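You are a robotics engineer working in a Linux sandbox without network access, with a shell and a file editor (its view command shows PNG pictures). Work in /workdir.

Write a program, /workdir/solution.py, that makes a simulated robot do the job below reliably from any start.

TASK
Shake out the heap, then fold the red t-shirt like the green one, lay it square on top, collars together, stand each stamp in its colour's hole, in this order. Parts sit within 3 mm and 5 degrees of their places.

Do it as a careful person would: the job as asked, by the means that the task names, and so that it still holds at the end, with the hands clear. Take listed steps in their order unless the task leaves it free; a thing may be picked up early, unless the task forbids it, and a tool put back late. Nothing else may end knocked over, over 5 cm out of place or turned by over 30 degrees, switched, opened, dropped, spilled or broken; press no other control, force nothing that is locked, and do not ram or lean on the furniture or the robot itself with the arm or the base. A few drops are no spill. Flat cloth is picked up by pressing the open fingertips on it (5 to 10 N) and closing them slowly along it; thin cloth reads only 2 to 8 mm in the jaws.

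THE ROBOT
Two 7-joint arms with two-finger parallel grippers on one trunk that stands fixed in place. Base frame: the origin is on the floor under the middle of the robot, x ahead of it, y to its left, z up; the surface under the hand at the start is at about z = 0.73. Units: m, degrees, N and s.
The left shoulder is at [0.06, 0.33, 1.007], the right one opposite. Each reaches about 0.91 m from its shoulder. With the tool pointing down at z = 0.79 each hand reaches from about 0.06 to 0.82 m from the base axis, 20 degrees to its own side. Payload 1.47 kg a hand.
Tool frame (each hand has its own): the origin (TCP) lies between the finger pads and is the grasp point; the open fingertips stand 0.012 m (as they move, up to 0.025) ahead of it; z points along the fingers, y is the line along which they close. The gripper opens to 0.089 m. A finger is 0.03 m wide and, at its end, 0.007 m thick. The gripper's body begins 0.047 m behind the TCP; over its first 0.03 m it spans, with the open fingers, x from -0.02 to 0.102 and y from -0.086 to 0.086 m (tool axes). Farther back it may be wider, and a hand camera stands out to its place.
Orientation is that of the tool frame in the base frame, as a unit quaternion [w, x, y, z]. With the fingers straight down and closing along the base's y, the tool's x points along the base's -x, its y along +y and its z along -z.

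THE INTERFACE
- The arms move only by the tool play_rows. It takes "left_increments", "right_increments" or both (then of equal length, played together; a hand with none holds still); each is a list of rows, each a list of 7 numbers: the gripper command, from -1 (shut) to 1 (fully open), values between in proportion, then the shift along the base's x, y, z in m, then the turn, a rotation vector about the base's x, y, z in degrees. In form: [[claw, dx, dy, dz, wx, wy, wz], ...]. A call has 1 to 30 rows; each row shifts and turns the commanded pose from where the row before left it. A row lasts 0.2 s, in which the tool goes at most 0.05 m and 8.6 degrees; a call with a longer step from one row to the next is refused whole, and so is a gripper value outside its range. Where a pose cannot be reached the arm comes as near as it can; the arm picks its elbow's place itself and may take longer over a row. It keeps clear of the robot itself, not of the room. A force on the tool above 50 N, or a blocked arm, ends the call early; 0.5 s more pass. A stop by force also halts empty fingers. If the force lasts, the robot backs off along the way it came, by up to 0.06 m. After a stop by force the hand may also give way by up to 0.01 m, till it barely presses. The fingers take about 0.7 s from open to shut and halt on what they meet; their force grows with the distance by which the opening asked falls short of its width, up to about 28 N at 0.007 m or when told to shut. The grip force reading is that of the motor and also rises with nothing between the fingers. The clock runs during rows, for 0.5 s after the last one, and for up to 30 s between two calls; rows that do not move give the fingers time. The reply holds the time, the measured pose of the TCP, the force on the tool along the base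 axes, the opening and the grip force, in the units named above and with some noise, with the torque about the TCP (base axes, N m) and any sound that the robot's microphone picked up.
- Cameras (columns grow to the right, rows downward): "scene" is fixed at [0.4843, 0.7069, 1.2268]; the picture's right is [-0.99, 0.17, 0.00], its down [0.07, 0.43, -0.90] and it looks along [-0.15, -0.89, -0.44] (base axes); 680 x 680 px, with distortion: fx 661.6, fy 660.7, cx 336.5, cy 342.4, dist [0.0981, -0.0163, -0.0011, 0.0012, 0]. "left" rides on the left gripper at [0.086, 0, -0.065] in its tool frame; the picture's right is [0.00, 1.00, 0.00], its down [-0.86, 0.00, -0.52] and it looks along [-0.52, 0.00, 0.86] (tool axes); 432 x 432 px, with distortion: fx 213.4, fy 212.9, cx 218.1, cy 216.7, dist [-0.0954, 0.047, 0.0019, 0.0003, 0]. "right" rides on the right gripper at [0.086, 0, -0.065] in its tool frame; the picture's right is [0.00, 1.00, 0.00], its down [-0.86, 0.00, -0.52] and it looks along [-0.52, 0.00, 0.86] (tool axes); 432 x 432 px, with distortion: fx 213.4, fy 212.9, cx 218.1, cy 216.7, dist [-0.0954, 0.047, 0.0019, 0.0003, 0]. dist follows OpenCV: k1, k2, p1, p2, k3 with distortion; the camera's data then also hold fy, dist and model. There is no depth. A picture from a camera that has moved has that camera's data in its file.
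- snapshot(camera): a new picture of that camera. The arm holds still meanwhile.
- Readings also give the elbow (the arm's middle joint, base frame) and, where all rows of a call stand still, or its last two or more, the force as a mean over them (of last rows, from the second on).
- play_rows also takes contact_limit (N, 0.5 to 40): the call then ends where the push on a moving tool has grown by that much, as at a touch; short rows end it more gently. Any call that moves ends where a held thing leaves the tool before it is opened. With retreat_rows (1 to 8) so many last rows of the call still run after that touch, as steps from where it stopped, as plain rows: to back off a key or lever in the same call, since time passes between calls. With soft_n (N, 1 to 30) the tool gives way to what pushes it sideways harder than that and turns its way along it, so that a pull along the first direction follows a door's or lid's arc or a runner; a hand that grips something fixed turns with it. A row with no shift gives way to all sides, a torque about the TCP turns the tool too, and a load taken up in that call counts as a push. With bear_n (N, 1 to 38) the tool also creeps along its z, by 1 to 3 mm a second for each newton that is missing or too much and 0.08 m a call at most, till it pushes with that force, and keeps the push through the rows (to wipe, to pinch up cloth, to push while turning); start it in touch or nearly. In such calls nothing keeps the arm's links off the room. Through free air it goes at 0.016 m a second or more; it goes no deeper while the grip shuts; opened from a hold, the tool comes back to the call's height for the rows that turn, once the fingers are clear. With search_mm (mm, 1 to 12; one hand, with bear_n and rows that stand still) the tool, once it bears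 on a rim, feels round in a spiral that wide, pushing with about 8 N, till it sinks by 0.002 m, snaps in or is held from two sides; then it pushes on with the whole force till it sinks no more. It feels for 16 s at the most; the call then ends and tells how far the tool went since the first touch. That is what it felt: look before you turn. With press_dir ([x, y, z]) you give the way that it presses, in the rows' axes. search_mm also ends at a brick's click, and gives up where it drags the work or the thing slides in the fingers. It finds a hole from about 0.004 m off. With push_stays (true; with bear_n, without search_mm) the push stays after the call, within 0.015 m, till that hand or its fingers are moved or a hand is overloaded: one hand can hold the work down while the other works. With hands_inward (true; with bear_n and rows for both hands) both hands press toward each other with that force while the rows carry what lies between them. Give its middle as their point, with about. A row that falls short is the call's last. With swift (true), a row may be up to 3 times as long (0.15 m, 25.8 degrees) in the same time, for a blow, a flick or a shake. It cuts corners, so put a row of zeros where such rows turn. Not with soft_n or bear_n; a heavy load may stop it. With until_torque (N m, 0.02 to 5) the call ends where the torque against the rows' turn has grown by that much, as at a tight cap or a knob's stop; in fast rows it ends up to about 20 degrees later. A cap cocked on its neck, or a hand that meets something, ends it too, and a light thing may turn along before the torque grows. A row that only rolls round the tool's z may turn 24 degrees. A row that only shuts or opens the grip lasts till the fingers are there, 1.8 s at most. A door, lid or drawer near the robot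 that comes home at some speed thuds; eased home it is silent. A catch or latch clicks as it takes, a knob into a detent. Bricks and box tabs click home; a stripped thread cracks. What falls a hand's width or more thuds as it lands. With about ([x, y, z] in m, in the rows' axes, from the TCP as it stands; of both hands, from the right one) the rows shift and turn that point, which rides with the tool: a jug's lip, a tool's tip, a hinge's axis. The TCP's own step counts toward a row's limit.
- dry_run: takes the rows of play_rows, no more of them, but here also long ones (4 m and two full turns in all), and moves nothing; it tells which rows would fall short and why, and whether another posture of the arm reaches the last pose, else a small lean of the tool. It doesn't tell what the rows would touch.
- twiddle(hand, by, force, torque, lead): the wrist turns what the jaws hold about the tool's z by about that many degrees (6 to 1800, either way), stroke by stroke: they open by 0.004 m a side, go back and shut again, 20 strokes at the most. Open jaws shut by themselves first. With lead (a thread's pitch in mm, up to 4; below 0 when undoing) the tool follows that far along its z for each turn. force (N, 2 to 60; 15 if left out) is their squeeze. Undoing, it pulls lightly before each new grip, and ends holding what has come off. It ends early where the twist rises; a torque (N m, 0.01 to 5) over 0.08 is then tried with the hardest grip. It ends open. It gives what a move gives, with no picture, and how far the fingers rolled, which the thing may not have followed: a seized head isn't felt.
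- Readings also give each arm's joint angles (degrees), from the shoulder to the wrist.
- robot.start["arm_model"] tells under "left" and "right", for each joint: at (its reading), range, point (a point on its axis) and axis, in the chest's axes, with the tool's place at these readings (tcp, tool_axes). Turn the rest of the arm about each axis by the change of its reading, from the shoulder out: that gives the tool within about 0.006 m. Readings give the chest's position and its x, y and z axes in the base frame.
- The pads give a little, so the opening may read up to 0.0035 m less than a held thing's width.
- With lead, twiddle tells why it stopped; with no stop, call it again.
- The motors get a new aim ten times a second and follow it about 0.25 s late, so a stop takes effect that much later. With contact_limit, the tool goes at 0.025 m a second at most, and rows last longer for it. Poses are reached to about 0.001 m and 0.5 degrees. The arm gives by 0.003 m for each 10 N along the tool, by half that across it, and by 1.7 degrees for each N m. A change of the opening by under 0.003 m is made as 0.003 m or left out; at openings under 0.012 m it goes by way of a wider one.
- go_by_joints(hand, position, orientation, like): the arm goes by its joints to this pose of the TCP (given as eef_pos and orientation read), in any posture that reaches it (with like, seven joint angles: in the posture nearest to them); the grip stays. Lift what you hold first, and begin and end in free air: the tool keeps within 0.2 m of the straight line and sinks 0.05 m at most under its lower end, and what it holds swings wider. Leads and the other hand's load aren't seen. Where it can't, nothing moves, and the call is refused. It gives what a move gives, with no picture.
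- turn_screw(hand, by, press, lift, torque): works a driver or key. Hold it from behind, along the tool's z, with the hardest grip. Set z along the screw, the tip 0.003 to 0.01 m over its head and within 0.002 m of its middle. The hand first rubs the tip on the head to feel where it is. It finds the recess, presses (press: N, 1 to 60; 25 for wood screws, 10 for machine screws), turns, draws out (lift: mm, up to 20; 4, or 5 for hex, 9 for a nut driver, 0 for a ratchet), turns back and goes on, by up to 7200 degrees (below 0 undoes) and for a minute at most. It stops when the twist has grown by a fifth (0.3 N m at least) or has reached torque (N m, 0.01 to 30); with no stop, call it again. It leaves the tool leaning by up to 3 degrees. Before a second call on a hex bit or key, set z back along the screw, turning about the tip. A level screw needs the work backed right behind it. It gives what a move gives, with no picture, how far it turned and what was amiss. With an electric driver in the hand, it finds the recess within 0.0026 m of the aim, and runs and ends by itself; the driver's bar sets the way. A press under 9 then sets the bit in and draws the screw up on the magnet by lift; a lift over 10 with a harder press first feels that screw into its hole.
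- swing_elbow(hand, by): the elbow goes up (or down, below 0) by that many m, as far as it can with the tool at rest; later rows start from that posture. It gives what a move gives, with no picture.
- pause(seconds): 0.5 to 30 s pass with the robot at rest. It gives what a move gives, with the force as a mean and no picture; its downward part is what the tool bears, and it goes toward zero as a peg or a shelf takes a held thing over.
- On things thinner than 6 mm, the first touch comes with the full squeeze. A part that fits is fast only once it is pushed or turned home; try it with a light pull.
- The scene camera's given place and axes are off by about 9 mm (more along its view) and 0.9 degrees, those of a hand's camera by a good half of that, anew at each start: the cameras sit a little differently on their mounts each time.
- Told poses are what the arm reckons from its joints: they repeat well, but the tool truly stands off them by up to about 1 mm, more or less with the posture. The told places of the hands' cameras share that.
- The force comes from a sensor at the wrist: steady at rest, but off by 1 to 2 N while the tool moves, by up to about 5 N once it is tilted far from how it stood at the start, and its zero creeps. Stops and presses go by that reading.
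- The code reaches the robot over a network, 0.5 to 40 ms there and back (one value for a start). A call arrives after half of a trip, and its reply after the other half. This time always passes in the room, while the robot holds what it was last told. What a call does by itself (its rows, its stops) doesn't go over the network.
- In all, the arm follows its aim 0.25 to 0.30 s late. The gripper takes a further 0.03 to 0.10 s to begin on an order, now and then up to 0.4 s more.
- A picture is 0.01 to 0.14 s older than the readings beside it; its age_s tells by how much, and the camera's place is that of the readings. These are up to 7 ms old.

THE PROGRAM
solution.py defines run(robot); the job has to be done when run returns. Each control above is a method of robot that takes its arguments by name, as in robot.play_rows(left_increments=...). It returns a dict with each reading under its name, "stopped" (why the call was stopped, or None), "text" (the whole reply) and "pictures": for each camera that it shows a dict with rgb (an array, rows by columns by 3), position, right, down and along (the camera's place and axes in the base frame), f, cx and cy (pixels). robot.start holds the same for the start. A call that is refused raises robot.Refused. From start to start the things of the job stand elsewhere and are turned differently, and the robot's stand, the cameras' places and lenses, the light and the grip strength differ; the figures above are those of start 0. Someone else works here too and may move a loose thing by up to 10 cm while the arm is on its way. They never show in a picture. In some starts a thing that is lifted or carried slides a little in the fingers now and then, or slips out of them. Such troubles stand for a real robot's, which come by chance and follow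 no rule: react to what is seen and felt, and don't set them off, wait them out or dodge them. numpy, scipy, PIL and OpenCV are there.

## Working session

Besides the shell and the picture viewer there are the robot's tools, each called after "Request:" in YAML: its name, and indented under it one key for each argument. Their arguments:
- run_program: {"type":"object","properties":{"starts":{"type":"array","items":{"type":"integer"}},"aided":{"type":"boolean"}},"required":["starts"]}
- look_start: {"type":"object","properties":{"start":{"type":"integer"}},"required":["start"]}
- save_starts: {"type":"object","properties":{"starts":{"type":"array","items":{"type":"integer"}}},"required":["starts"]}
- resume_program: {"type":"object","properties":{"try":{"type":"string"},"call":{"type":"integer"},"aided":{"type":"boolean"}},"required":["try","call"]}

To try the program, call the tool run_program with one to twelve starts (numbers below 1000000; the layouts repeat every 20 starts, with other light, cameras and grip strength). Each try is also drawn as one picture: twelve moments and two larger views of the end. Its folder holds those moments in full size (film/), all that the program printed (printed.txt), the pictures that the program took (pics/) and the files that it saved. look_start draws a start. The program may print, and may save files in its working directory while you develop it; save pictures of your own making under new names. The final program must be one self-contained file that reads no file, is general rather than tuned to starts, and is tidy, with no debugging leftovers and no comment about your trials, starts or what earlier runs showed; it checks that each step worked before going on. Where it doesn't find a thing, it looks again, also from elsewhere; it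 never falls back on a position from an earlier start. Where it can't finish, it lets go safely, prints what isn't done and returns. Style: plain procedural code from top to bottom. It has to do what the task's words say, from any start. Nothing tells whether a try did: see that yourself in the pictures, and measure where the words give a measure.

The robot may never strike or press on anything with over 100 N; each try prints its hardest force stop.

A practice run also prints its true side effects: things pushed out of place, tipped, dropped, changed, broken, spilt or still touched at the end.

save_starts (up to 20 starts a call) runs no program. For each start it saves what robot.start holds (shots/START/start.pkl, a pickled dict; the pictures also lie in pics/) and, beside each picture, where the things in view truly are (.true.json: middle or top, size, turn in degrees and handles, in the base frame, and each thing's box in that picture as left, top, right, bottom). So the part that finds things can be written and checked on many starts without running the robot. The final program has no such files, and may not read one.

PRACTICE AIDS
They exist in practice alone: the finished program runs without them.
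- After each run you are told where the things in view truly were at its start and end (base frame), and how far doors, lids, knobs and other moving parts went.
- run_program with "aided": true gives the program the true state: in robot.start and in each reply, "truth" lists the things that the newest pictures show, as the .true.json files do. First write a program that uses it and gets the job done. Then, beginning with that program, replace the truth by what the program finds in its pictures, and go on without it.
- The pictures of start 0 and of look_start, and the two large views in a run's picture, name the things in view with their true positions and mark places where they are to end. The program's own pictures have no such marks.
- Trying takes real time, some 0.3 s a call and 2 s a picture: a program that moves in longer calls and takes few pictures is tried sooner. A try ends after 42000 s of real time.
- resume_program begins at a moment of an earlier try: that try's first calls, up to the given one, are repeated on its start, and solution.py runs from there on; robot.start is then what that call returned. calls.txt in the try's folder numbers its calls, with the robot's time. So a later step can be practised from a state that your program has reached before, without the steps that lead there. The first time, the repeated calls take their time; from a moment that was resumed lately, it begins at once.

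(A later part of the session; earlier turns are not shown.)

```bash
cd /workdir && cat src/d_shirt.py src/e_cloth.py
```

```text
# ---------------------------------------------------------------- seeing the shirt

# Half of the spread shirt's outline: across from its middle line, and up from its hem.
HEM, ARMPIT, CUFF_LOW, CUFF, SHOULDER, NECK = np.array([(0.16, 0), (0.158, 0.25), (0.189, 0.241), (0.243, 0.327), (0.135, 0.396), (0.052, 0.438)])
HALF = np.array([(0, 0), HEM, ARMPIT, CUFF_LOW, CUFF, SHOULDER, NECK, (0.03, 0.427), (0, 0.423)])
OUTLINE = np.r_[HALF, HALF[-2:0:-1] * (-1, 1)]
CHEST = np.array([0, 0.22])
CELL = 0.002


def placed(pose, points):
    """Where points of a pattern lie at a pose: (x, y, the direction of the pattern's second axis)."""
    pose, points = np.asarray(pose), np.asarray(points)
    return pose[..., :2] + points[..., :1] * heading(pose[..., 2] - 90) + points[..., 1:] * heading(pose[..., 2])


def local(pose, places):
    """The reverse of `placed`."""
    pose = np.asarray(pose)
    off = places - pose[..., :2]
    return np.stack([(off * heading(pose[..., 2] - 90)).sum(-1), (off * heading(pose[..., 2])).sum(-1)], -1)


def along(corners, step=0.006):
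    """Points along a line through some corners."""
    return np.concatenate([np.linspace(a, b, int(length(b - a) / step) + 2)[:-1] for a, b in zip(corners, corners[1:])])


def garment(picture, around, z, tint):
    """The largest patch of a tint in a picture: the places of its cloth, its rim and its print; or None."""
    places = grid(np.array(around) - 0.45, np.array(around) + 0.45, CELL)
    dyed = np.uint8(dye(picture, places, z, tint) > 0.3)
    closed = cv2.morphologyEx(dyed, cv2.MORPH_CLOSE, cv2.getStructuringElement(cv2.MORPH_ELLIPSE, (5, 5)))
    rim = max(cv2.findContours(closed, cv2.RETR_EXTERNAL, cv2.CHAIN_APPROX_NONE)[0], key=cv2.contourArea, default=None)
    if rim is None or cv2.contourArea(rim) * CELL ** 2 < 0.005:
        return None
    cloth = cv2.fillPoly(np.zeros_like(closed), [rim], 1)
    inner = cv2.morphologyEx(cloth, cv2.MORPH_CLOSE, cv2.getStructuringElement(cv2.MORPH_ELLIPSE, (17, 17)))
    inner = cv2.erode(inner, np.ones((13, 13)))
    return {'cloth': places[cloth > 0], 'rim': places[rim[:, 0, 1], rim[:, 0, 0]], 'print': places[inner > dyed]}


def work_pose():
    """The free part of the table; the hands work side by side along its second axis."""
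    return np.array([0.51, strip_middle()[1] + 0.36, 70])


def see_shirt():
    """The red shirt as it lies on the table, seen from right above it; or None."""
    for shift in ((0, 0), (0, 0.25), (0, -0.25), (0.2, 0), (-0.2, 0)):
        target = state.get('shirt place', work_pose()[:2]) + shift
        for _ in range(3):
            picture = look('left', target, TABLE, 0.58)
            shirt = picture and garment(picture, target, TABLE + 0.004, 'red')
            if not shirt:
                break
            middle = (shirt['rim'].min(0) + shirt['rim'].max(0)) / 2
            if length(middle - target) < 0.05:
                return shirt
            target = state['shirt place'] = middle
        if shirt:
            return shirt
    return None


def box_of(seen, toward):
    """The pose of a garment's bounding box, with its second axis nearest to a direction, and its size."""
    turn = cv2.minAreaRect(seen['rim'].astype(np.float32))[2]
    turn += 90 * round(wrap(toward - turn) / 90)
    rim = local((0, 0, turn), seen['rim'])
    return np.r_[placed((0, 0, turn), (rim.min(0) + rim.max(0)) / 2), turn], np.ptp(rim, axis=0)


def see_pile(tint):
    """The pose (toward its collar) and the size of the folded shirt that lies uppermost in the tray; or None."""
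    for shift in ((0, -0.14), (0.06, -0.10), (-0.06, -0.10)):
        target = strip_middle() + shift
        picture = look('right', target, STRIP_Z, 0.40)
        seen = picture and garment(picture, target, STRIP_Z + (0.012 if tint == 'red' else -0.004), tint)
        if seen and len(seen['print']) > 200:
            return box_of(seen, angle(seen['rim'].mean(0) - seen['print'].mean(0)))
    return None


def nudged(pose, pivot, span, step, turns):
    """Poses near a pose: a point of the pattern is shifted, and the pattern turned about it."""
    shifts = grid((-span, -span), (span + 1e-6, span + 1e-6), step).reshape(-1, 2)
    poses = np.array([(*(placed(pose, pivot) + shift), pose[2] + turn) for shift in shifts for turn in turns])
    return np.c_[placed(poses, -pivot), poses[:, 2]]


def distance_to(outline):
    """A function that tells how far places lie outside an outline (below 0: inside it)."""
    low = outline.min(0) - 0.1
    inside = np.zeros(grid(low, outline.max(0) + 0.1, CELL).shape[:2], np.uint8)
    cv2.fillPoly(inside, [np.round((outline - low) / CELL)[:, ::-1].astype(np.int32)], 1)
    off = CELL * (cv2.distanceTransform(1 - inside, cv2.DIST_L2, 5) - cv2.distanceTransform(inside, cv2.DIST_L2, 5) + inside)
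    return lambda places: map_coordinates(off, np.moveaxis((places - low) / CELL, -1, 0), order=0, mode='nearest')


def fit_pattern(shirt):
    """The pose at which the spread shirt's outline best follows the rim."""
    outside = distance_to(OUTLINE)

    def scores(poses, blur):
        gaps = outside(local(poses[:, None], shirt['rim'][::5]))
        return (np.exp(-(gaps / blur) ** 2) - np.clip(gaps / 0.03, 0, 1)).sum(1)

    poses = nudged(np.r_[shirt['cloth'].mean(0) - CHEST, 90], CHEST, 0.08, 0.01, range(0, 360, 4))
    poses = np.concatenate([nudged(pose, CHEST, 0.008, 0.002, range(-3, 4)) for pose in poses[np.argsort(-scores(poses, 0.012))[:12]]])
    return poses[np.argmax(scores(poses, 0.006))]


def fit_part(shirt, pose, corners):
    """Fits a stretch of the outline to the rim near where it should be; gives its pose and its misfit."""
    points, outside = along(np.array(corners)), distance_to(shirt['rim'])
    for span, step, turns in ((0.04, 0.004, range(-18, 19, 3)), (0.003, 0.001, range(-2, 3))):
        poses = nudged(pose, points.mean(0), span, step, turns)
        misfits = np.sqrt(np.mean(outside(placed(poses[:, None], points)) ** 2, 1))
        pose = poses[np.argmin(misfits)]
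    return pose, misfits.min()


def gap(shirt, pose, points):
    """How far points of the pattern lie from the shirt's rim, at the most."""
    return length(placed(pose, np.reshape(points, (-1, 1, 2))) - shirt['rim']).min(1).max()


# ---------------------------------------------------------------- handling cloth
#
# A hold is (place, closing direction, route). A route's rows are (x, y, height, turn): where the
# fingertips go after the pinch, how high over the table, and how far the hand has turned by then.

PINCH = 0.040
P = dict(opening=0.036, fold_hold=0.5, fold_line=0.085, arc=0.8, sweep=0.025, drop=0.010, top_in=0.012, top_across=0.068, top_closing=0, attempts=10, way='A', bed=0.003, slack=16, tilts=(0, 14, 28))


def fingertips_at(xy, height, yaw, lean, width):
    cos, sin = heading(length(lean))
    return at(xy - 0.024 * sin * unit(lean), TABLE + height + 0.024 * cos + 0.012 * sin, yaw, lean, width)


def cloth_way(hand, hold, yaw, tilt, bed):
    """The states of one hand: at home, over the cloth, on it, shut on it, and along its route."""
    place, _, route = hold
    ahead = heading(yaw)
    lean = ahead * np.clip(1.3 * reach_lean(hand, place, TABLE + 0.08) @ ahead - tilt, -35, 35)
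    states = [fingertips_at(place, height, yaw, lean, width)
              for height, width in ((0.09, P['opening']), (0.025, P['opening']), (bed, P['opening']), (bed + 0.002, 0), (bed + 0.012, 0))]
    for *xy, height, turn in route:
        lean = reach_lean(hand, xy, TABLE + height + 0.024)
        states.append(fingertips_at(np.array(xy), height, yaw + turn, lean - tilt * heading(yaw + turn), 0))
    return from_home(hand, *states)


def cloth_plan(options, bed=0.001, slack=45, tilts=(0,)):
    """Of several options, each {hand: hold}, the plan that suits the arms best; or None."""
    plans = []
    for holds in options:
        ways, costs = {h: [] for h in holds}, {h: [] for h in holds}
        for h, hold in holds.items():
            for off in np.linspace(-slack, slack, 5):
                for yaw in (hold[1] + off - 90, hold[1] + off + 90):
                    for tilt in tilts:
                        ways[h].append(cloth_way(h, hold, yaw, tilt, bed))
                        costs[h].append(3e-4 * abs(off) + 4e-4 * length(ways[h][-1][2, 4:6]))
        room, plan = best_plan(ways, costs)
        note('option', room, state['worth'], {h: (w[3], j.round()) for h, (w, j) in plan.items()})
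        if room > -0.01:
            plans.append((state['worth'], plan, holds))
    return max(plans, key=lambda entry: entry[0], default=(0, None, None))[1:]


def legs(plan, part, shifts=None):
    """The legs of `go` for a slice of a plan's states."""
    ways = {h: way[part] + (shifts[h] if shifts else 0) for h, (way, _) in plan.items()}
    return [dict(zip(ways, states)) for states in zip(*ways.values())]


def holding(hand):
    return state['aim'][hand][6] < 0.001 < reading(hand, 'width')


def pinch(shirt, plan, holds):
    """Pinches the cloth as planned, if it still lies as it was seen; tells whether all hands hold it."""
    if not plan or not begin_plan(plan) or not go(*legs(plan, slice(1, 2)), {'rows': 2}):
        return False
    for hand, (place, _, _) in holds.items():
        places = place + grid((-0.03, -0.03), (0.031, 0.031), 0.005)
        expected = length(places[..., None, :] - shirt['cloth']).min(-1) < CELL
        differ = np.mean(shows(snapshot(hand), places, TABLE + 0.004, 'red') != expected)
        note('differ', hand, differ)
        if differ > 0.3:
            return False
    near, low, shut, raised = legs(plan, slice(2, 6))
    return go(near, dict(low, rows=2)) and go(dict(shut, rows=2), {'rows': 2}, raised) and all(holding(h) for h in plan)


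def let_go(onward):
    """Opens the hands, strokes the pinched edge over in each one's direction and leaves."""
    sweeps = {h: at(state['aim'][h][:2] + P['sweep'] * unit(way)) for h, way in onward.items()}
    go({h: at(width=0.028) for h in onward}, {'rows': 2}, sweeps)
    go_home(*onward)


def give_up_hold():
    """After a failed move: lays down on the free part of the table whatever is still held."""
    held = [h for h in HANDS if holding(h)][:1]
    others = [h for h in HANDS if h not in held]
    go({h: at(width=0.04) for h in others}, {'rows': 2})
    go_home(*others)
    for hand in held:
        if state['aim'][hand][2] > TABLE + 0.2 or state['aim'][hand][1] < strip_middle()[1] + 0.04:
            free = state['shirt place'] = work_pose()[:2] - 0.08
            for xy, z in ((state['aim'][hand][:2], 1.25), (free, 1.25), (free, TABLE + 0.08)):
                go({hand: at(xy, z, None, reach_lean(hand, xy, z))})
        go({hand: at(width=0.04)}, {'rows': 2})
        go_home(hand)


def shake(hands, direction):
    middles = {h: state['aim'][h][:2] for h in hands}
    strokes = [dict({h: at(middles[h] + side * np.array(direction)) for h in hands}, step=0.14) for side in (0.05, -0.05, 0.05, -0.05, 0)]
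    return go(*strokes, swift=True)


def handle(shirt, options, hang=0, stretch=0.0, shaken=None, **planning):
    """Pinches the shirt and takes it along the best of the options' routes; tells whether that went well.

    With `hang`, so many rows of the route come after the shirt is stretched and shaken.
    """
    plan, holds = cloth_plan(options, **planning)
    done = pinch(shirt, plan, holds) and go(*legs(plan, slice(6, -hang or None)))
    if done and stretch:
        go(dict({h: at(state['aim'][h][:2] + side * stretch * heading(work_pose()[2])) for h, side in zip(HANDS, (1, -1))}, step=0.005), contact_limit=2.5)
        note('stretched', length(state['aim']['left'][:2] - state['aim']['right'][:2]))
    if done and hang:
        shifts = {h: np.r_[(state['aim'][h] - way[-hang - 1])[:2], np.zeros(5)] for h, (way, _) in plan.items()}
        done = all(holding(h) for h in plan) and (shaken is None or shake(plan, shaken)) and go(*legs(plan, slice(-hang, None), shifts))
    if not done or not all(holding(h) for h in plan):
        give_up_hold()
        return False
    let_go({h: route[-1][:2] - route[-2][:2] for h, (_, _, route) in holds.items()})
    return True


# ---------------------------------------------------------------- spreading the shirt

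def inward(shirt, tip):
    """The direction in which the cloth lies from a place on its rim."""
    return unit(shirt['cloth'][length(shirt['cloth'] - tip) < 0.035].mean(0) - tip)


def edge_hold(shirt, tip, route, depth=0.013):
    """A hold on the rim, whose route is given for the rim's place."""
    way_in = inward(shirt, tip)
    route = np.array(route, float)
    route[:, :2] += depth * heading(angle(way_in) + route[:, 3])
    return tip + depth * way_in, angle(way_in), route


def farthest(shirt, place):
    return shirt['rim'][np.argmax(length(shirt['rim'] - place))]


def nearest(shirt, place):
    return shirt['rim'][np.argmin(length(shirt['rim'] - place))]


def rope_end():
    return np.array([0.46, max(work_pose()[1], 0.23) + 0.32])


def shake_into_rope(shirt, tips):
    """Shakes the shirt by one of some places on its rim and lays it down as a long rope."""
    start, end = rope_end() - (0.04, 0.53), rope_end()
    state['shirt place'] = end - (0, 0.21)
    holds = [edge_hold(shirt, tip, [(*(2 * tip + start) / 3, 0.2, 0), (*start, 0.52, 0), (*(end - (0, 0.05)), 0.05, 0), (*end, 0.02, 0)]) for tip in tips]
    return handle(shirt, [{'left': hold} for hold in holds], hang=2, shaken=heading(50), bed=0.003, slack=60)


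def hang_and_lay(shirt, pairs, drop, stretch, runs, aside=0.0, flip=None):
    """Lifts the shirt by a pair of places (left, right), stretches and shakes it, and draws it out on the table.

    `runs` are the possible spans along the work area's first axis; `flip` asks to turn the shirt over, or not to.
    """
    work, options = work_pose(), []
    for left, right in pairs:
        middle, half, line = (left + right) / 2, length(left - right) / 2, angle(left - right)
        turn, trailing = wrap(work[2] - line), local((*middle, line), shirt['cloth'].mean(0))[0]
        for first, last in runs:
            if abs(turn) > 130 or flip not in (None, trailing * (last - first) > 0):
                continue
            high, start, low, end = placed(work, np.c_[(0.5 * first, first, last - 0.07 * np.sign(last - first), last), [aside] * 4])
            stations = [(middle + (high - middle) * share, 0.06 + (drop - 0.06) * share, turn * share) for share in np.linspace(0, 1, 5)]
            stations += [(start, drop - 0.02, turn), (low, 0.05, turn), (end, P['drop'], turn)]
            routes = [[(*(centre + side * half * heading(line + by)), height, by) for centre, height, by in stations] for side in (1, -1)]
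            options.append({h: edge_hold(shirt, tip, route) for h, tip, route in zip(HANDS, (left, right), routes)})
    state['shirt place'] = work[:2]
    return handle(shirt, options, hang=3, stretch=stretch, shaken=heading(work[2] - 90), bed=0.002)


def side_tips(shirt, pose, side):
    """The hem's corner, the shoulder's end and the sleeve's tip on one side, as they lie."""
    rim = local(pose, shirt['rim']) * (side, 1)
    hem = np.argmax(rim @ (1, -1) - 0.5 * length(rim - HEM))
    cuff = np.argmax(rim @ (1, 0.3) - 0.2 * length(rim - CUFF))
    return shirt['rim'][hem], nearest(shirt, placed(pose, SHOULDER * (side, 1))), shirt['rim'][cuff]


def draw_aside(shirt, pose, side):
    """Draws the shirt over the table by one cuff and its hem, which frees the other sleeve."""
    work = work_pose()
    hem, _, cuff = side_tips(shirt, pose, side)
    ahead = local(work, placed(pose, CHEST))[0]
    way = side * np.clip(side * ahead + 0.02, 0.05, 0.2)
    goal = np.r_[placed(work, (ahead - way, CHEST[1])), work[2] + 180]
    turn, holds = wrap(goal[2] - pose[2]), {}
    for hand, tip, point in zip(HANDS, (hem, cuff), (HEM, CUFF)):
        before, end = placed(goal, point * (side, 1) - [(0.5 * way, 0), (0, 0)])
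        holds[hand] = edge_hold(shirt, tip, [(*before, 0.025, turn), (*end, P['drop'], turn)])
    state['shirt place'] = placed(goal, CHEST)
    return handle(shirt, [holds], slack=60)


def apex_and_end(shirt):
    """For a shirt that was laid by two far corners: the corner that trailed, and the nearer of the two."""
    rim = shirt['rim']
    ends = [rim[np.argmax(local(work_pose(), rim) @ (0.5, side))] for side in (1, -1)]
    apex = rim[np.argmin(rim @ heading(angle(ends[0] - ends[1]) - 90))]
    return apex, min(ends, key=lambda end: abs(length(end - apex) - 0.3))


def both_ways(a, b):
    return [(a, b), (b, a)]


def spread_shirt():
    """Shakes the shirt out till it lies flat and face down in the work area; gives it and its pose, or None."""
    history = ['']
    runs = [(-0.27, 0.26), (0.25, -0.26)]
    for attempt in range(P['attempts']):
        shirt = see_shirt()
        if shirt is None:
            return None
        pose = fit_pattern(shirt)
        area, face_up = len(shirt['cloth']) * CELL ** 2, len(shirt['print']) > 300
        skew, ahead = abs(wrap(pose[2] - work_pose()[2] + 180)), local(work_pose(), placed(pose, CHEST))[0]
        misfit, hem_gap, shoulder_gap = ({side: gap(shirt, pose, points * (side, 1)) for side in (1, -1)} for points in (along(HALF), HEM, SHOULDER))
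        cuffs = [side for side in (1, -1) if (side * local(pose, shirt['rim'])[:, 0]).max() > 0.205 and hem_gap[side] < 0.035]
        draws = [side for side in cuffs if side * ahead > -0.035 and history[-2:] != ['draw'] * 2 and (history[-1] != 'draw' or len(cuffs) == 2)]
        note('SHIRT', attempt, history[-1], 'area', area, 'print', len(shirt['print']), pose, 'misfit', *misfit.values(), 'hem', *hem_gap.values(), 'shoulder', *shoulder_gap.values(), 'cuffs', cuffs, 'ahead', ahead)
        laid_out = area > 0.1 and not face_up and skew < 30
        best = min((1, -1), key=lambda side: max(hem_gap[side], shoulder_gap[side]) + 0.15 * misfit[side])
        if laid_out and area > 0.12 and skew < 15 and abs(ahead) < 0.07 and max(misfit.values()) < 0.024 + 0.0015 * attempt:
            return shirt, pose
        if laid_out and draws:
            step, done = 'draw', draw_aside(shirt, pose, max(draws, key=lambda side: side * ahead + misfit[side]))
        elif area > 0.09 and skew < 115 and max(hem_gap[best], shoulder_gap[best]) < 0.04 and history[-3:] != ['side'] * 3:
            step, done = 'side', hang_and_lay(shirt, [side_tips(shirt, pose, best)[:2]], 0.40, 0.012, runs, flip=face_up)
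        elif area > 0.09 and max(hem_gap.values()) < 0.06 and history[-1] != 'hem':
            step, done = 'hem', hang_and_lay(shirt, both_ways(*(side_tips(shirt, pose, side)[0] for side in (1, -1))), 0.44, 0.025, runs, flip=face_up)
        elif history[-1] == 'diagonal' and area > 0.045:
            step, done = 'corner', hang_and_lay(shirt, both_ways(*apex_and_end(shirt)), 0.46, 0.04, runs[:1])
        elif history[-2:] == ['rope'] * 2:
            tip = farthest(shirt, rope_end())
            step, done = 'diagonal', hang_and_lay(shirt, [(farthest(shirt, tip), tip)], 0.33, 0.04, [(-0.23, 0.12)], aside=0.04)
        elif history[-1] == 'rope':
            step, done = 'rope', shake_into_rope(shirt, [farthest(shirt, rope_end())])
        else:
            tip = farthest(shirt, shirt['cloth'].mean(0))
            step, done = 'rope', shake_into_rope(shirt, [tip, farthest(shirt, tip)])
        note('STEP', step, done)
        history.append(step if done else step + ' failed')
    return None


# ---------------------------------------------------------------- folding

def fold_side(shirt, pose, side):
    """Folds one side, with its sleeve, over onto the back."""
    holds = []
    top = SHOULDER + P['fold_hold'] * (CUFF - SHOULDER)
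    for point, way_in in ((HEM + (0, 0.017), (-1, 0)), (top, (-0.59, -0.81) if P['fold_hold'] < 0.9 else (-1, -0.1))):
        way_in = unit(placed(pose, np.multiply(way_in, (side, 1))) - pose[:2])
        place = nearest(shirt, placed(pose, point * (side, 1))) + 0.011 * way_in
        across, up = local(pose, place) * (side, 1)
        radius = across - P['fold_line']
        route = [(*placed(pose, (side * (P['fold_line'] + (radius - 0.012) * cos), up)), P['drop'] + 0.006 + P['arc'] * (radius - 0.02) * sin, 0)
                 for cos, sin in heading(np.array([40, 75, 110, 145, 180]))]
        holds.append((place, angle(way_in), np.array(route)))
    return handle(shirt, [dict(zip(HANDS, holds))], slack=30)


def by_its_end(shirt, pose, stations, bed):
    """Takes the narrow shirt with both hands by the end that `pose` points to, and along some stations.

    A station is (x, y, height, turn) for the middle of that end.
    """
    rim, holds = local(pose, shirt['rim']), {}
    for hand, side in zip(HANDS, (1, -1)):
        across = side * P['top_across']
        up = rim[np.abs(rim[:, 0] - across) < 0.008, 1].max() - P['top_in']
        route = [(*placed((x, y, pose[2] + turn), (across, up)), height, turn) for x, y, height, turn in stations]
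        holds[hand] = placed(pose, (across, up)), pose[2] - side * P['top_closing'], np.array(route)
    return handle(shirt, [holds], bed=bed, slack=P['slack'], tilts=P['tilts'])


def end_of(shirt, toward):
    """The pose of the middle of one end of the narrow shirt, and the shirt's length."""
    box, size = box_of(shirt, toward)
    rim = local(box, shirt['rim'])
    near = rim[(rim[:, 1] > size[1] / 2 - 0.14) & (rim[:, 1] < size[1] / 2 - 0.04), 0]
    return np.r_[placed(box, ((near.min() + near.max()) / 2, size[1] / 2)), box[2]], size[1]


def way_to_pile(end, span, pile, height):
    """The stations that lift the shirt by an end, turn it and bring it over the pile's collar."""
    turn = wrap(pile[2] + 180 - end[2])
    over = placed(pile, (0, 0.10))
    free = np.array([over[0], max(end[1], strip_middle()[1] + 0.12)])
    return [(*(end[:2] + (free - end[:2]) * share), height * rise, turn * by)
            for share, by, rise in ((0.1, 0, 0.33), (0.4, 0.3, 0.7), (0.7, 0.65, 0.93), (1, 1, 1))], turn


def lay_on_pile(shirt, toward, pile):
    """Lifts the narrow shirt by its shoulders, lays its lower half on the pile and folds the rest over it."""
    end, span = end_of(shirt, toward)
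    stations, turn = way_to_pile(end, span, pile, 0.45)
    stations += [(*placed(pile, (0, ahead)), height, turn)
                 for ahead, height in ((0.08, 0.44), (0.08, 0.42), (0.08, 0.42), (0.01, 0.36), (-0.11, 0.225), (-0.05, 0.19), (0.02, 0.12), (0.055, 0.055))]
    return by_its_end(shirt, end, stations, P['bed'])


def fold_in_half(shirt, toward):
    """Draws the narrow shirt within reach by its shoulders and lays them over onto its hem."""
    end, span = end_of(shirt, toward)
    draw = np.clip((placed(end, (0, -span))[1] - 0.25) / 0.94, 0.03, 0.17)
    stations = [(*placed(end, (0, up)), height, 0) for up, height in ((0.02, 0.03), (draw - 0.014, 0.06))]
    middle, radius = draw - 0.215 + 0.012, 0.19
    stations += [(*placed(end, (0, middle + 0.02 + (radius - 0.01) * cos)), 0.024 + 0.15 * sin, 0) for cos, sin in heading(np.array([45, 75, 110, 145, 180]))]
    state['shirt place'] = placed(end, (0, draw - 0.3))
    return by_its_end(shirt, end, stations, P['bed'])


def carry_to_pile(shirt, toward, pile):
    """Lifts the folded shirt by its fold and lays it on the pile, its collar first."""
    end, span = end_of(shirt, toward)
    stations, turn = way_to_pile(end, span, pile, 0.29)
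    stations += [(*placed(pile, (0, ahead)), height, turn)
                 for ahead, height in ((0.10, 0.28), (0.10, 0.25), (0.10, 0.25), (0.05, 0.21), (-0.05, 0.11), (-0.115, 0.045))]
    return by_its_end(shirt, end, stations, P['bed'] + 0.002)


def fold_shirt():
    """Spreads the shirt, folds it and lays it on the green one; tells whether it lies there neatly."""
    spread = spread_shirt()
    if spread is None:
        return False
    shirt, pose = spread
    for side in (1, -1):
        done = fold_side(shirt, pose, side)
        shirt = see_shirt()
        note('FOLDED', side, done, box_of(shirt, pose[2]))
    pile = see_pile('green')
    note('PILE', pile)
    if P['way'] == 'A':
        done = lay_on_pile(shirt, pose[2], pile[0])
    else:
        done = fold_in_half(shirt, pose[2])
        shirt = see_shirt()
        note('FOLDED', 0, done, box_of(shirt, pose[2]))
        done = carry_to_pile(shirt, pose[2], pile[0])
    note('LAID', done, see_pile('red'))
    return done
```

```bash
cd /workdir && cat src/c_see.py src/f_stamps.py src/g_main.py
```

```text
# ---------------------------------------------------------------- seeing

def snapshot(hand):
    picture = dict(state['robot'].snapshot(camera=hand)['pictures'][hand])
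    picture['told'] = np.array(picture['position']), np.array([picture['right'], picture['down'], picture['along']])
    picture['white'] = state['white'].get(hand)
    return corrected(picture, state['mount'][hand])


def corrected(picture, mount):
    """The picture with its camera put right by a shift (m) and a turn (rad) in the camera's axes."""
    place, axes = picture['told']
    return dict(picture, place=place + mount[:3] @ axes, axes=Rotation.from_rotvec(mount[3:]).as_matrix() @ axes)


def project(picture, xy, z):
    """The pixels (column, row) at which places show; far off the picture where they can't."""
    xy = np.asarray(xy, float)
    seen = (np.concatenate([xy, np.broadcast_to(z, xy.shape[:-1])[..., None]], -1) - picture['place']) @ picture['axes'].T
    depth = np.maximum(seen[..., 2], 1e-3)
    x, y = seen[..., 0] / depth, seen[..., 1] / depth
    k1, k2, p1, p2, k3 = picture['dist']
    r2 = x * x + y * y
    gain = 1 + r2 * (k1 + r2 * (k2 + r2 * k3))
    u = picture['cx'] + picture['f'] * (x * gain + 2 * p1 * x * y + p2 * (r2 + 2 * x * x))
    v = picture['cy'] + picture['fy'] * (y * gain + p1 * (r2 + 2 * y * y) + 2 * p2 * x * y)
    return np.where((r2 < 3)[..., None], np.stack([u, v], -1), -1e4)


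def unproject(picture, pixels, z):
    """The places at height z that pixels show."""
    lens = np.array([[picture['f'], 0, picture['cx']], [0, picture['fy'], picture['cy']], [0, 0, 1]])
    flat = cv2.undistortPoints(np.asarray(pixels, float).reshape(-1, 1, 2), lens, np.array(picture['dist'], float))[:, 0]
    rays = np.c_[flat, np.ones(len(flat))] @ picture['axes']
    return picture['place'][:2] + rays[:, :2] * (z - picture['place'][2]) / rays[:, 2:]


def colours_at(picture, xy, z):
    """The colours that a picture shows at a two-dimensional array of places."""
    pixels = project(picture, xy, z).astype(np.float32)
    return cv2.remap(picture['rgb'].astype(np.float32), pixels[..., 0], pixels[..., 1], cv2.INTER_LINEAR)


def grid(low, high, step):
    return np.stack(np.meshgrid(np.arange(low[0], high[0], step), np.arange(low[1], high[1], step), indexing='ij'), -1)


def leanings(rgb, white):
    """How far each colour departs from the table's toward each of the tints."""
    balanced = np.asarray(rgb) / white + 0.01
    return (balanced / balanced.sum(-1, keepdims=True) - WOOD) @ (TINTS - WOOD).T / length(TINTS - WOOD)


def dye(picture, places, z, colour):
    """How strongly (0 to 1) a picture shows a colour at each of the places."""
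    toward = leanings(colours_at(picture, places, z), picture['white'])
    own = toward[..., COLOURS.index(colour)]
    return np.clip(own / 0.1 - 0.5, 0, 1) * (own == toward.max(-1))


def shows(picture, places, z, colour):
    return dye(picture, places, z, colour) > 0.55


def patches(mask):
    """The connected parts of a mask, the largest first."""
    count, labels, stats, _ = cv2.connectedComponentsWithStats(mask.astype(np.uint8))
    return [labels == 1 + k for k in np.argsort(-stats[1:, cv2.CC_STAT_AREA])[:12]]


def ring_scores(picture, around, span, step, blur):
    """For the places near a place: how much whiter it is just outside a ring about them than inside it."""
    reach = step * round(0.025 / step)
    off = (length(grid((-reach, -reach), (reach + step / 2,) * 2, step)) - RING_RADIUS) / blur
    edge = off * np.exp(-off ** 2 / 2) * (off < (reach - RING_RADIUS) / blur)
    edge /= np.where(edge > 0, edge[edge > 0].sum(), -edge[edge < 0].sum())
    places = grid(np.array(around) - span - reach, np.array(around) + span + reach, step)
    view = colours_at(picture, places, STRIP_Z)
    scores = cv2.filter2D(np.sqrt(view.min(-1) / max(np.percentile(view.min(-1), 98), 1)), -1, edge)
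    scores[cv2.erode(view.max(-1), np.ones(edge.shape)) == 0] = 0
    inner = slice(len(edge) // 2, -(len(edge) // 2))
    return places[inner, inner], scores[inner, inner]


def ring_near(picture, guess):
    """The middle of the coloured ring that lies on white near a place, or None."""
    places, scores = ring_scores(picture, guess, 0.012, 0.0004, 0.0012)
    weights = np.maximum(scores - 0.85 * scores.max(), 0) + 1e-12
    middle = np.average(places.reshape(-1, 2), 0, weights.ravel())
    rays = np.array([RING_RADIUS - 0.003, RING_RADIUS + 0.003])[:, None, None] * heading(np.arange(0, 360, 2))
    inside, outside = colours_at(picture, middle + rays, STRIP_Z).min(-1).reshape(2, 18, 10).mean(-1)
    return middle if np.sum(outside > 1.15 * inside + 1) >= 15 else None


def find_rings(picture, around, span):
    """The row of six rings near a place: {colour: middle} and the strip's white, or None."""
    step = 0.002
    places, scores = ring_scores(picture, around, span, step, 0.002)
    peaks = np.argwhere((scores == cv2.dilate(scores, np.ones((11, 11)))) & (scores > 0.05))
    best, row = 0.05, None
    for a in peaks:
        for b in peaks[np.abs(length(peaks - a) * step / (5 * RING_PITCH) - 1) < 0.09]:
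            cells = np.linspace(a, b, 6)
            weakest = map_coordinates(scores, cells.T, order=1).min()
            if weakest > best:
                best, row = weakest, places[0, 0] + cells * step
    if row is None or sum(ring_near(picture, middle) is not None for middle in row) < 4:
        return None
    between = (row[1:] + row[:-1])[:, None] / 2 + np.outer((-0.014, 0.014), heading(angle(row[-1] - row[0]) + 90))
    white = np.median(colours_at(picture, between, STRIP_Z), (0, 1))
    tints = np.median(colours_at(picture, row[:, None] + 0.016 * heading(np.arange(0, 360, 20)), STRIP_Z), 1)
    order = linear_sum_assignment(leanings(tints, white).T[:6], maximize=True)[1]
    return dict(zip(COLOURS, row[order])), white


def look(hand, target, z, distance, turn=0):
    """A picture of a place from above, past the fingers, or None.

    The hand is turned by `turn` from the arm's easiest yaw, as far as the arm allows.
    """
    away = unit(np.asarray(target) - shoulder(hand)[:2])
    sight = np.array([-np.sin(np.radians(15)), 0, np.cos(np.radians(15))])
    ways, costs = [], []
    for extra in (0, -20, 20, -45, 45):
        for lean in (0, -12, 12, 24, 36):
            yaw = angle(away) + 180 + turn + extra
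            s = at((0, 0), 0, yaw, lean * away - 15 * heading(yaw), WIDE)
            s[:3] = np.r_[target, z] - frame(s) @ (distance * sight + CAMERA)
            ways.append(from_home(hand, s))
            costs.append(2e-4 * abs(extra) + 5e-4 * abs(lean))
    room, plan = best_plan({hand: ways}, {hand: costs})
    note('look', hand, target, room, plan[hand][0][1], plan[hand][1].round())
    if room < -0.01 or not begin_plan(plan):
        return None
    go({hand: plan[hand][0][1]}, {'rows': 2})
    picture = snapshot(hand)
    go_home(hand)
    return picture


def strip_middle():
    return np.mean(list(state['rings'].values()), 0)


def tray_pose():
    """The tray's middle, and the direction of its row of holes from purple to red."""
    row = angle(state['rings']['red'] - state['rings']['purple'])
    return np.r_[strip_middle() + 0.117 * heading(row - 90), row]


def find_tray():
    """Looks for the tray's row of rings, from one place after another."""
    targets = [(0.42, -0.22), (0.42, -0.05), (0.60, -0.22), (0.35, -0.30), (0.55, 0.10)]
    for target in ([strip_middle()] if 'rings' in state else []) + targets:
        picture = look('right', target, STRIP_Z, 0.42)
        found = picture and find_rings(picture, target, 0.35)
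        if found:
            rings, state['white']['right'] = found
            for colour, guess in rings.items():
                middle = ring_near(picture, guess)
                rings[colour] = guess if middle is None else middle
            state['rings'] = rings
            return dict(picture, white=found[1])
    return None


def beside_tray():
    """The middle of the table's part beyond the tray, where the stamps wait."""
    return strip_middle() + (0.24, -0.13)


def find_wall():
    """The y at which the table ends on the right."""
    picture = look('right', beside_tray(), TABLE, 0.42)
    if picture is None:
        return state['wall']
    places = grid(beside_tray() - (0.08, 0.45), beside_tray() + (0.08, 0), 0.002)
    view = colours_at(picture, places, TABLE) / picture['white']
    return places[0, np.argmax(np.mean(view[..., 0] > 1.18 * view[..., 2], 0) > 0.5), 1]


def calibrate(hand):
    """Finds how a hand's camera truly sits, from the rings as seen from several sides."""
    sightings = []
    for aside, distance, turn in ((0.02, 0.52, 0), (0, 0.25, -90), (0, 0.25, 90), (0.16, 0.36, -30), (-0.14, 0.36, -30)):
        picture = look(hand, strip_middle() + (0, aside), STRIP_Z, distance, turn if hand == 'right' else -turn)
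        found = picture and find_rings(picture, strip_middle(), 0.25)
        if found:
            state['white'][hand] = found[1]
            middles = [ring_near(picture, guess) for guess in found[0].values()]
            sightings += [(picture, k, project(picture, middle, STRIP_Z)) for k, middle in enumerate(middles) if middle is not None]
    if len(sightings) < 20:
        return False

    def errors(guess):
        off = [project(corrected(picture, guess[:6]), guess[6 + 2 * k:8 + 2 * k], STRIP_Z) - pixel for picture, k, pixel in sightings]
        return np.r_[np.ravel(off), 0.4 * guess[:6] / np.repeat([0.005, 0.008], 3)]

    fit = least_squares(errors, np.r_[state['mount'][hand], np.ravel(list(state['rings'].values()))], x_scale=0.001)
    note('calibrate', hand, len(sightings), fit.x[:6], np.std(fit.fun), fit.x[6:8], fit.x[-2:])
    if np.std(fit.fun) > 0.8:
        return False
    state['mount'][hand] = fit.x[:6]
    state['rings'] = dict(zip(COLOURS, fit.x[6:].reshape(6, 2)))
    return True




# ---------------------------------------------------------------- the stamps
#
# A stamp is (place, axis): where its middle is, and the direction from its foot to its knob.

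PROFILE = np.array([(0.005, 0.0105), (0.038, 0.011), (0.042, 0.009), (0.048, 0.011), (0.053, 0.011), (0.059, 0.0065)])
UP = np.array([0, 0, 1.0])
CARRY_Z = TABLE + 0.13
STANDING_Z = TABLE + 0.052
LYING_Z = TABLE + 0.027


def match_stamp(picture, colour, place, axis):
    """How well a picture shows a stamp with this axis near a place, and just where."""
    z, step, reach = TABLE + (STAMP_HEIGHT / 2 if axis[2] else STAMP_RADIUS), 0.0005, 0.012
    circle = heading(np.arange(0, 360, 15)) @ np.linalg.svd([axis])[2][1:]
    surface = (PROFILE[:, :1, None] - STAMP_HEIGHT / 2) * axis + PROFILE[:, 1:, None] * circle
    for _ in range(2):
        rays = np.r_[place, z] + surface - picture['place']
        shadow = picture['place'][:2] + rays[..., :2] * (z - picture['place'][2]) / rays[..., 2:]
        low, high = shadow.min((0, 1)) - 0.005, shadow.max((0, 1)) + 0.005
        inside = np.zeros(grid(low, high, step).shape[:2], np.uint8)
        for part in np.round(8 * (np.concatenate([shadow[:-1], shadow[1:]], 1) - low)[..., ::-1] / step).astype(np.int32):
            cv2.fillConvexPoly(inside, cv2.convexHull(part), 1, shift=3)
        outside = cv2.dilate(inside, cv2.getStructuringElement(cv2.MORPH_ELLIPSE, (15, 15))) - inside
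        view = dye(picture, grid(low - reach, high + reach, step), z, colour)
        scores = cv2.matchTemplate(np.float32(view), np.float32(inside / inside.sum() - outside / outside.sum()), cv2.TM_CCORR)
        place = place - reach + step * np.argwhere(scores > scores.max() - 0.02).mean(0)
    return scores.max(), place, axis


def stamp_in(picture, colour, around, span):
    """The stamp of a colour that stands or lies near a place; or None."""
    places = grid(np.array(around) - span, np.array(around) + span, CELL)
    matches = []
    for patch in patches(shows(picture, places, TABLE + 0.02, colour)):
        points = places[patch]
        on_strip = np.all(np.abs(local(tray_pose(), points.mean(0)) - (-0.117, 0)) < (0.015, 0.14))
        if 0.0002 < len(points) * CELL ** 2 < 0.003 and not on_strip:
            line = np.r_[np.linalg.eigh(np.cov(points.T))[1][:, 1], 0]
            matches += [match_stamp(picture, colour, points.mean(0), axis) for axis in (UP, line, -line)]
    best = max(matches, key=lambda match: match[0] + 0.03 * match[2][2], default=(0,))
    note('match', colour, [round(float(m[0]), 2) for m in matches])
    return best[1:] if best[0] > 0.4 else None


def find_stamps(colours):
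    """The stamps of these colours that are on the table."""
    found = {}
    for shift in ((0, 0), (0, 0.14), (0.08, -0.08), (-0.2, 0.3), (0.12, 0.3)):
        picture = look('right', beside_tray() + shift, TABLE, 0.42)
        for colour in colours if picture else ():
            found[colour] = found.get(colour) or stamp_in(picture, colour, beside_tray() + shift, 0.25)
        if all(map(found.get, colours)):
            break
    for colour, stamp in found.items():
        picture = stamp and not stamp[1][2] and look('right', stamp[0], TABLE, 0.2)
        found[colour] = picture and stamp_in(picture, colour, stamp[0], 0.06) or stamp
    return {colour: stamp for colour, stamp in found.items() if stamp}


def in_its_hole(picture, colour):
    """Tells whether a hole shows its ring's colour, and about as brightly."""
    places = state['rings'][colour] + np.array([0.003, 0.006, 0.016])[:, None, None] * heading(np.arange(0, 360, 20))
    brightness = np.median(colours_at(picture, places, STRIP_Z).max(-1), 1)
    return shows(picture, places[:2], STRIP_Z, colour).mean() > 0.5 and brightness[0] > 0.7 * brightness[2]


def sight_in():
    """Takes out what is left of the right camera's offset, from a ring as seen from two opposite sides."""
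    hole, row = state['rings']['yellow'], tray_pose()[2]
    ways = [from_home('right', at(hole, CARRY_Z - 0.02, yaw), at(yaw=yaw + turn)) for yaw in (row, row + 180) for turn in (-180, 180)]
    room, plan = best_plan({'right': ways})
    sightings = []
    if room > 0 and begin_plan(plan):
        for s in plan['right'][0][1:]:
            picture = go({'right': s}, {'rows': 2}) and snapshot('right')
            sightings.append(ring_near(picture, hole) if picture else None)
        note('sight in', room, sightings)
        if all(seen is not None for seen in sightings):
            state['mount']['right'][:3] += picture['axes'] @ np.r_[(sightings[0] - sightings[1]) / 2, 0]
    go_home('right')


def crowding(place, yaw, half_width, obstacles):
    """The cost of how near the open fingers come to other things."""
    beyond = np.abs(local((*place, yaw), obstacles)) - (half_width, 0.017)
    return 3 * max(0.012 - length(np.maximum(beyond, 0)).min(initial=1), 0)


def stamp_way(place, low, yaw, tilt, width, goal, goal_low, goal_yaw, goal_tilt):
    """Home, over the stamp, at it, up again, round the tray's corner, over the goal and at the goal."""
    goal_yaw = yaw + wrap(goal_yaw - yaw)
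    start, end = local(tray_pose(), np.array([place, goal]))
    corner, beside = placed(tray_pose(), [(min(start[0], -0.19), min(start[1], 0.23)), (min(end[0], -0.19), end[1])])
    return from_home('right', at(place, CARRY_Z, yaw, tilt * heading(yaw), width), at(z=low), at(z=CARRY_Z), at(corner),
                     at(beside, None, goal_yaw, goal_tilt * heading(goal_yaw)), at(goal), at(z=goal_low))


def take_stamp(colour, stamp, ways, costs):
    """Grips a stamp and carries it over the goal of the best of the ways; gives that way, or None."""
    costs = [cost + 2e-5 * abs(way[-1, 3] - way[0, 3]) for way, cost in zip(ways, costs)]
    room, plan = best_plan({'right': ways}, {'right': costs})
    way = plan['right'][0]
    note('stamp', colour, stamp, room, way[1], way[-1], plan['right'][1].round())
    if room < -0.01 or not begin_plan(plan) or not go({'right': way[1]}, {'right': at(z=way[2, 2] + 0.05)}, {'rows': 2}):
        return None
    seen = stamp_in(snapshot('right'), colour, stamp[0], 0.06)
    note('close look', seen)
    if seen is None or length(seen[0] - stamp[0]) > 0.012 or abs(seen[1] @ stamp[1]) < 0.97:
        return None
    way[1:4, :2] += seen[0] - stamp[0]
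    if go({'right': at(way[2, :2])}, {'right': way[2], 'step': 0.02}, contact_limit=5) and go({'right': at(width=0)}):
        carry = [{'right': np.r_[s[:6], 0], 'step': 0.035} for s in way[3:-1]]
        if abs(reading('right', 'width') - 2 * STAMP_RADIUS) < 0.005 or abs(reading('right', 'width') - STAMP_HEIGHT) < 0.005:
            if go(*carry, {'rows': 2}) and holding('right'):
                return way
    if holding('right'):
        put_back(way)
    return None


def lower_stamp(z):
    """Lowers the held stamp till it touches; gives how far over the expected height the hand then is."""
    go({'right': at(z=z + 0.03)})
    go({'right': at(z=z - 0.008), 'step': 0.005}, contact_limit=3)
    return reading('right', 'eef_pos')[2] - z


def release_stamp():
    go({'right': at(width=reading('right', 'width') + 0.016), 'rows': 3}, {'rows': 2}, {'right': at(z=CARRY_Z), 'step': 0.03})


def put_back(way):
    if state['aim']['right'][2] > STANDING_Z + 0.002:
        back = way[3:-1][:1 + np.argmin(length(way[3:-1, :2] - state['aim']['right'][:2]))][::-1]
        if go({'right': at(z=CARRY_Z)}, *[{'right': np.r_[s[:6], 0], 'step': 0.035} for s in back]):
            lower_stamp(way[2, 2])
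    release_stamp()


def free_place():
    return placed(tray_pose(), (-0.27, 0.14))


def raise_stamp(colour, stamp, obstacles):
    """Brings a fallen stamp a step on: to the free table with its knob toward the arm, and there upright."""
    place, line = stamp[0], angle(stamp[1])
    free = free_place()
    inward_yaw = angle(shoulder('right')[:2] - free) + 25
    if length(place - free) < 0.06 and abs(wrap(line - inward_yaw)) < 30:
        ways = [stamp_way(place + 0.011 * heading(line), LYING_Z, line, -60, 0.04, free - 0.08 * heading(tray_pose()[2]), TABLE + 0.039, line + turn, 30)
                for turn in range(-150, 180, 30)]
        costs = [0] * len(ways)
    else:
        obstacles = np.r_[obstacles, placed(tray_pose(), along(0.145 * np.array([(1, 1), (1, -1), (-1, -1), (-1, 1), (1, 1)])))]
        grips = [(place + shift * heading(line + turn), line + turn, width, tilt) for turn, width in ((0, 0.036), (180, 0.036), (90, 0.072), (-90, 0.072))
                 for shift in (0, -0.008, 0.008) for tilt in (0, -15, 15)]
        ways = [stamp_way(spot, LYING_Z + 2e-4 * abs(tilt), yaw, tilt, width, free, LYING_Z, yaw - line + inward_yaw, tilt) for spot, yaw, width, tilt in grips]
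        costs = [crowding(spot, yaw, width / 2 + 0.015, obstacles) + 0.2 * width + 0.3 * length(spot - place) + 2e-4 * abs(tilt) for spot, yaw, width, tilt in grips]
    way = take_stamp(colour, stamp, ways, costs)
    if way is not None:
        note('set down', lower_stamp(way[-1, 2]))
        release_stamp()


def seat_stamp(colour, stamp, obstacles):
    """Stands an upright stamp in its hole; tells whether it went straight in."""
    hole, row = state['rings'][colour], tray_pose()[2]
    grips = [(yaw, tilt, end) for yaw in range(0, 360, 15) for tilt in (0, -12, 12, -24, 24) for end in (row, row + 180)]
    ways = [stamp_way(stamp[0], STANDING_Z, yaw, tilt, 0.044, hole, STANDING_Z + 0.004, end, tilt) for yaw, tilt, end in grips]
    way = take_stamp(colour, stamp, ways, [crowding(stamp[0], yaw, 0.036, obstacles) + 2e-4 * abs(tilt) for yaw, tilt, _ in grips])
    if way is None:
        return False
    picture = snapshot('right')
    seen = ring_near(picture, hole)
    note('hole', hole, seen)
    if seen is None or shows(picture, seen + 0.016 * heading(np.arange(0, 360, 20))[None], STRIP_Z, colour).mean() < 0.5:
        put_back(way)
        return False
    state['rings'] = {name: ring + seen - hole for name, ring in state['rings'].items()}
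    go({'right': at(seen, way[-1, 2] + 0.03)}, {'rows': 2})
    note('off', reading('right', 'eef_pos')[:2] - seen)
    go({'right': at(2 * seen - reading('right', 'eef_pos')[:2])})
    over = lower_stamp(way[-1, 2])
    note('depth', over)
    straight_in = over < 0.004
    if not straight_in:
        search = {'search_mm': 6} if over > 0.016 else {}
        call('play_rows', right_increments=[[-1, 0, 0, 0, 0, 0, 0]] * 6, bear_n=8, press_dir=[0, 0, -1], **search)
        state['aim']['right'] = measured('right', state['aim']['right'])
        over = reading('right', 'eef_pos')[2] - way[-1, 2]
        note('depth', over)
    if over > 0.008:
        put_back(way)
    else:
        release_stamp()
    return straight_in


def stand_stamps():
    """Stands the stamps in their holes, from the near end of the row on; gives the colours that are still out."""
    missing = COLOURS[::-1]
    for attempt in range(16):
        picture = find_tray()
        if picture is None:
            break
        missing = [colour for colour in COLOURS[::-1] if not in_its_hole(picture, colour)]
        stamps = find_stamps(missing) if missing else {}
        note('stamps', missing, stamps)
        if not stamps:
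            break
        if attempt == 0:
            sight_in()
        rank = {colour: state['tries'].count(colour) // 4 * 2 + (0 if axis[2] else length(place - free_place())) for colour, (place, axis) in stamps.items()}
        for colour in sorted(rank, key=rank.get):
            stamp = stamps.pop(colour)
            circle = STAMP_RADIUS * heading(np.arange(0, 360, 30))
            obstacles = np.reshape([place + shift * axis[:2] + circle for place, axis in stamps.values() for shift in (-0.017, 0.017)], (-1, 2))
            state['tries'].append(colour)
            done = seat_stamp(colour, stamp, obstacles) if stamp[1][2] else raise_stamp(colour, stamp, obstacles)
            go_home('right')
            if not done:
                break
    return missing


# ---------------------------------------------------------------- the job

def get_ready(robot):
    """Brings both hands home, finds the tray and the wall and sets the cameras right."""
    start = robot.start
    state.update(robot=robot, reply=start, model=start['arm_model'], chest=np.array(start['chest position']),
                 mount={h: np.zeros(6) for h in HANDS}, white={}, tries=[], began=time.time())
    state['aim'] = {h: measured(h, at(yaw=0, width=WIDE)) for h in HANDS}
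    state['wall'] = shoulder('right')[1] - 0.15
    for hand, side in zip(HANDS, (-1, 1)):
        unwind = 40 * side * np.sign(reading(hand, 'joint angles')[6])
        go({hand: at(HOME[hand][:2], HOME[hand][2], state['aim'][hand][3] + unwind)})
    for hand in HANDS[::-1]:
        if not any(('rings' in state and tries == 0 or find_tray()) and calibrate(hand) for tries in range(3)):
            return False
    state['wall'] = find_wall()
    note('wall', state['wall'])
    return True
```

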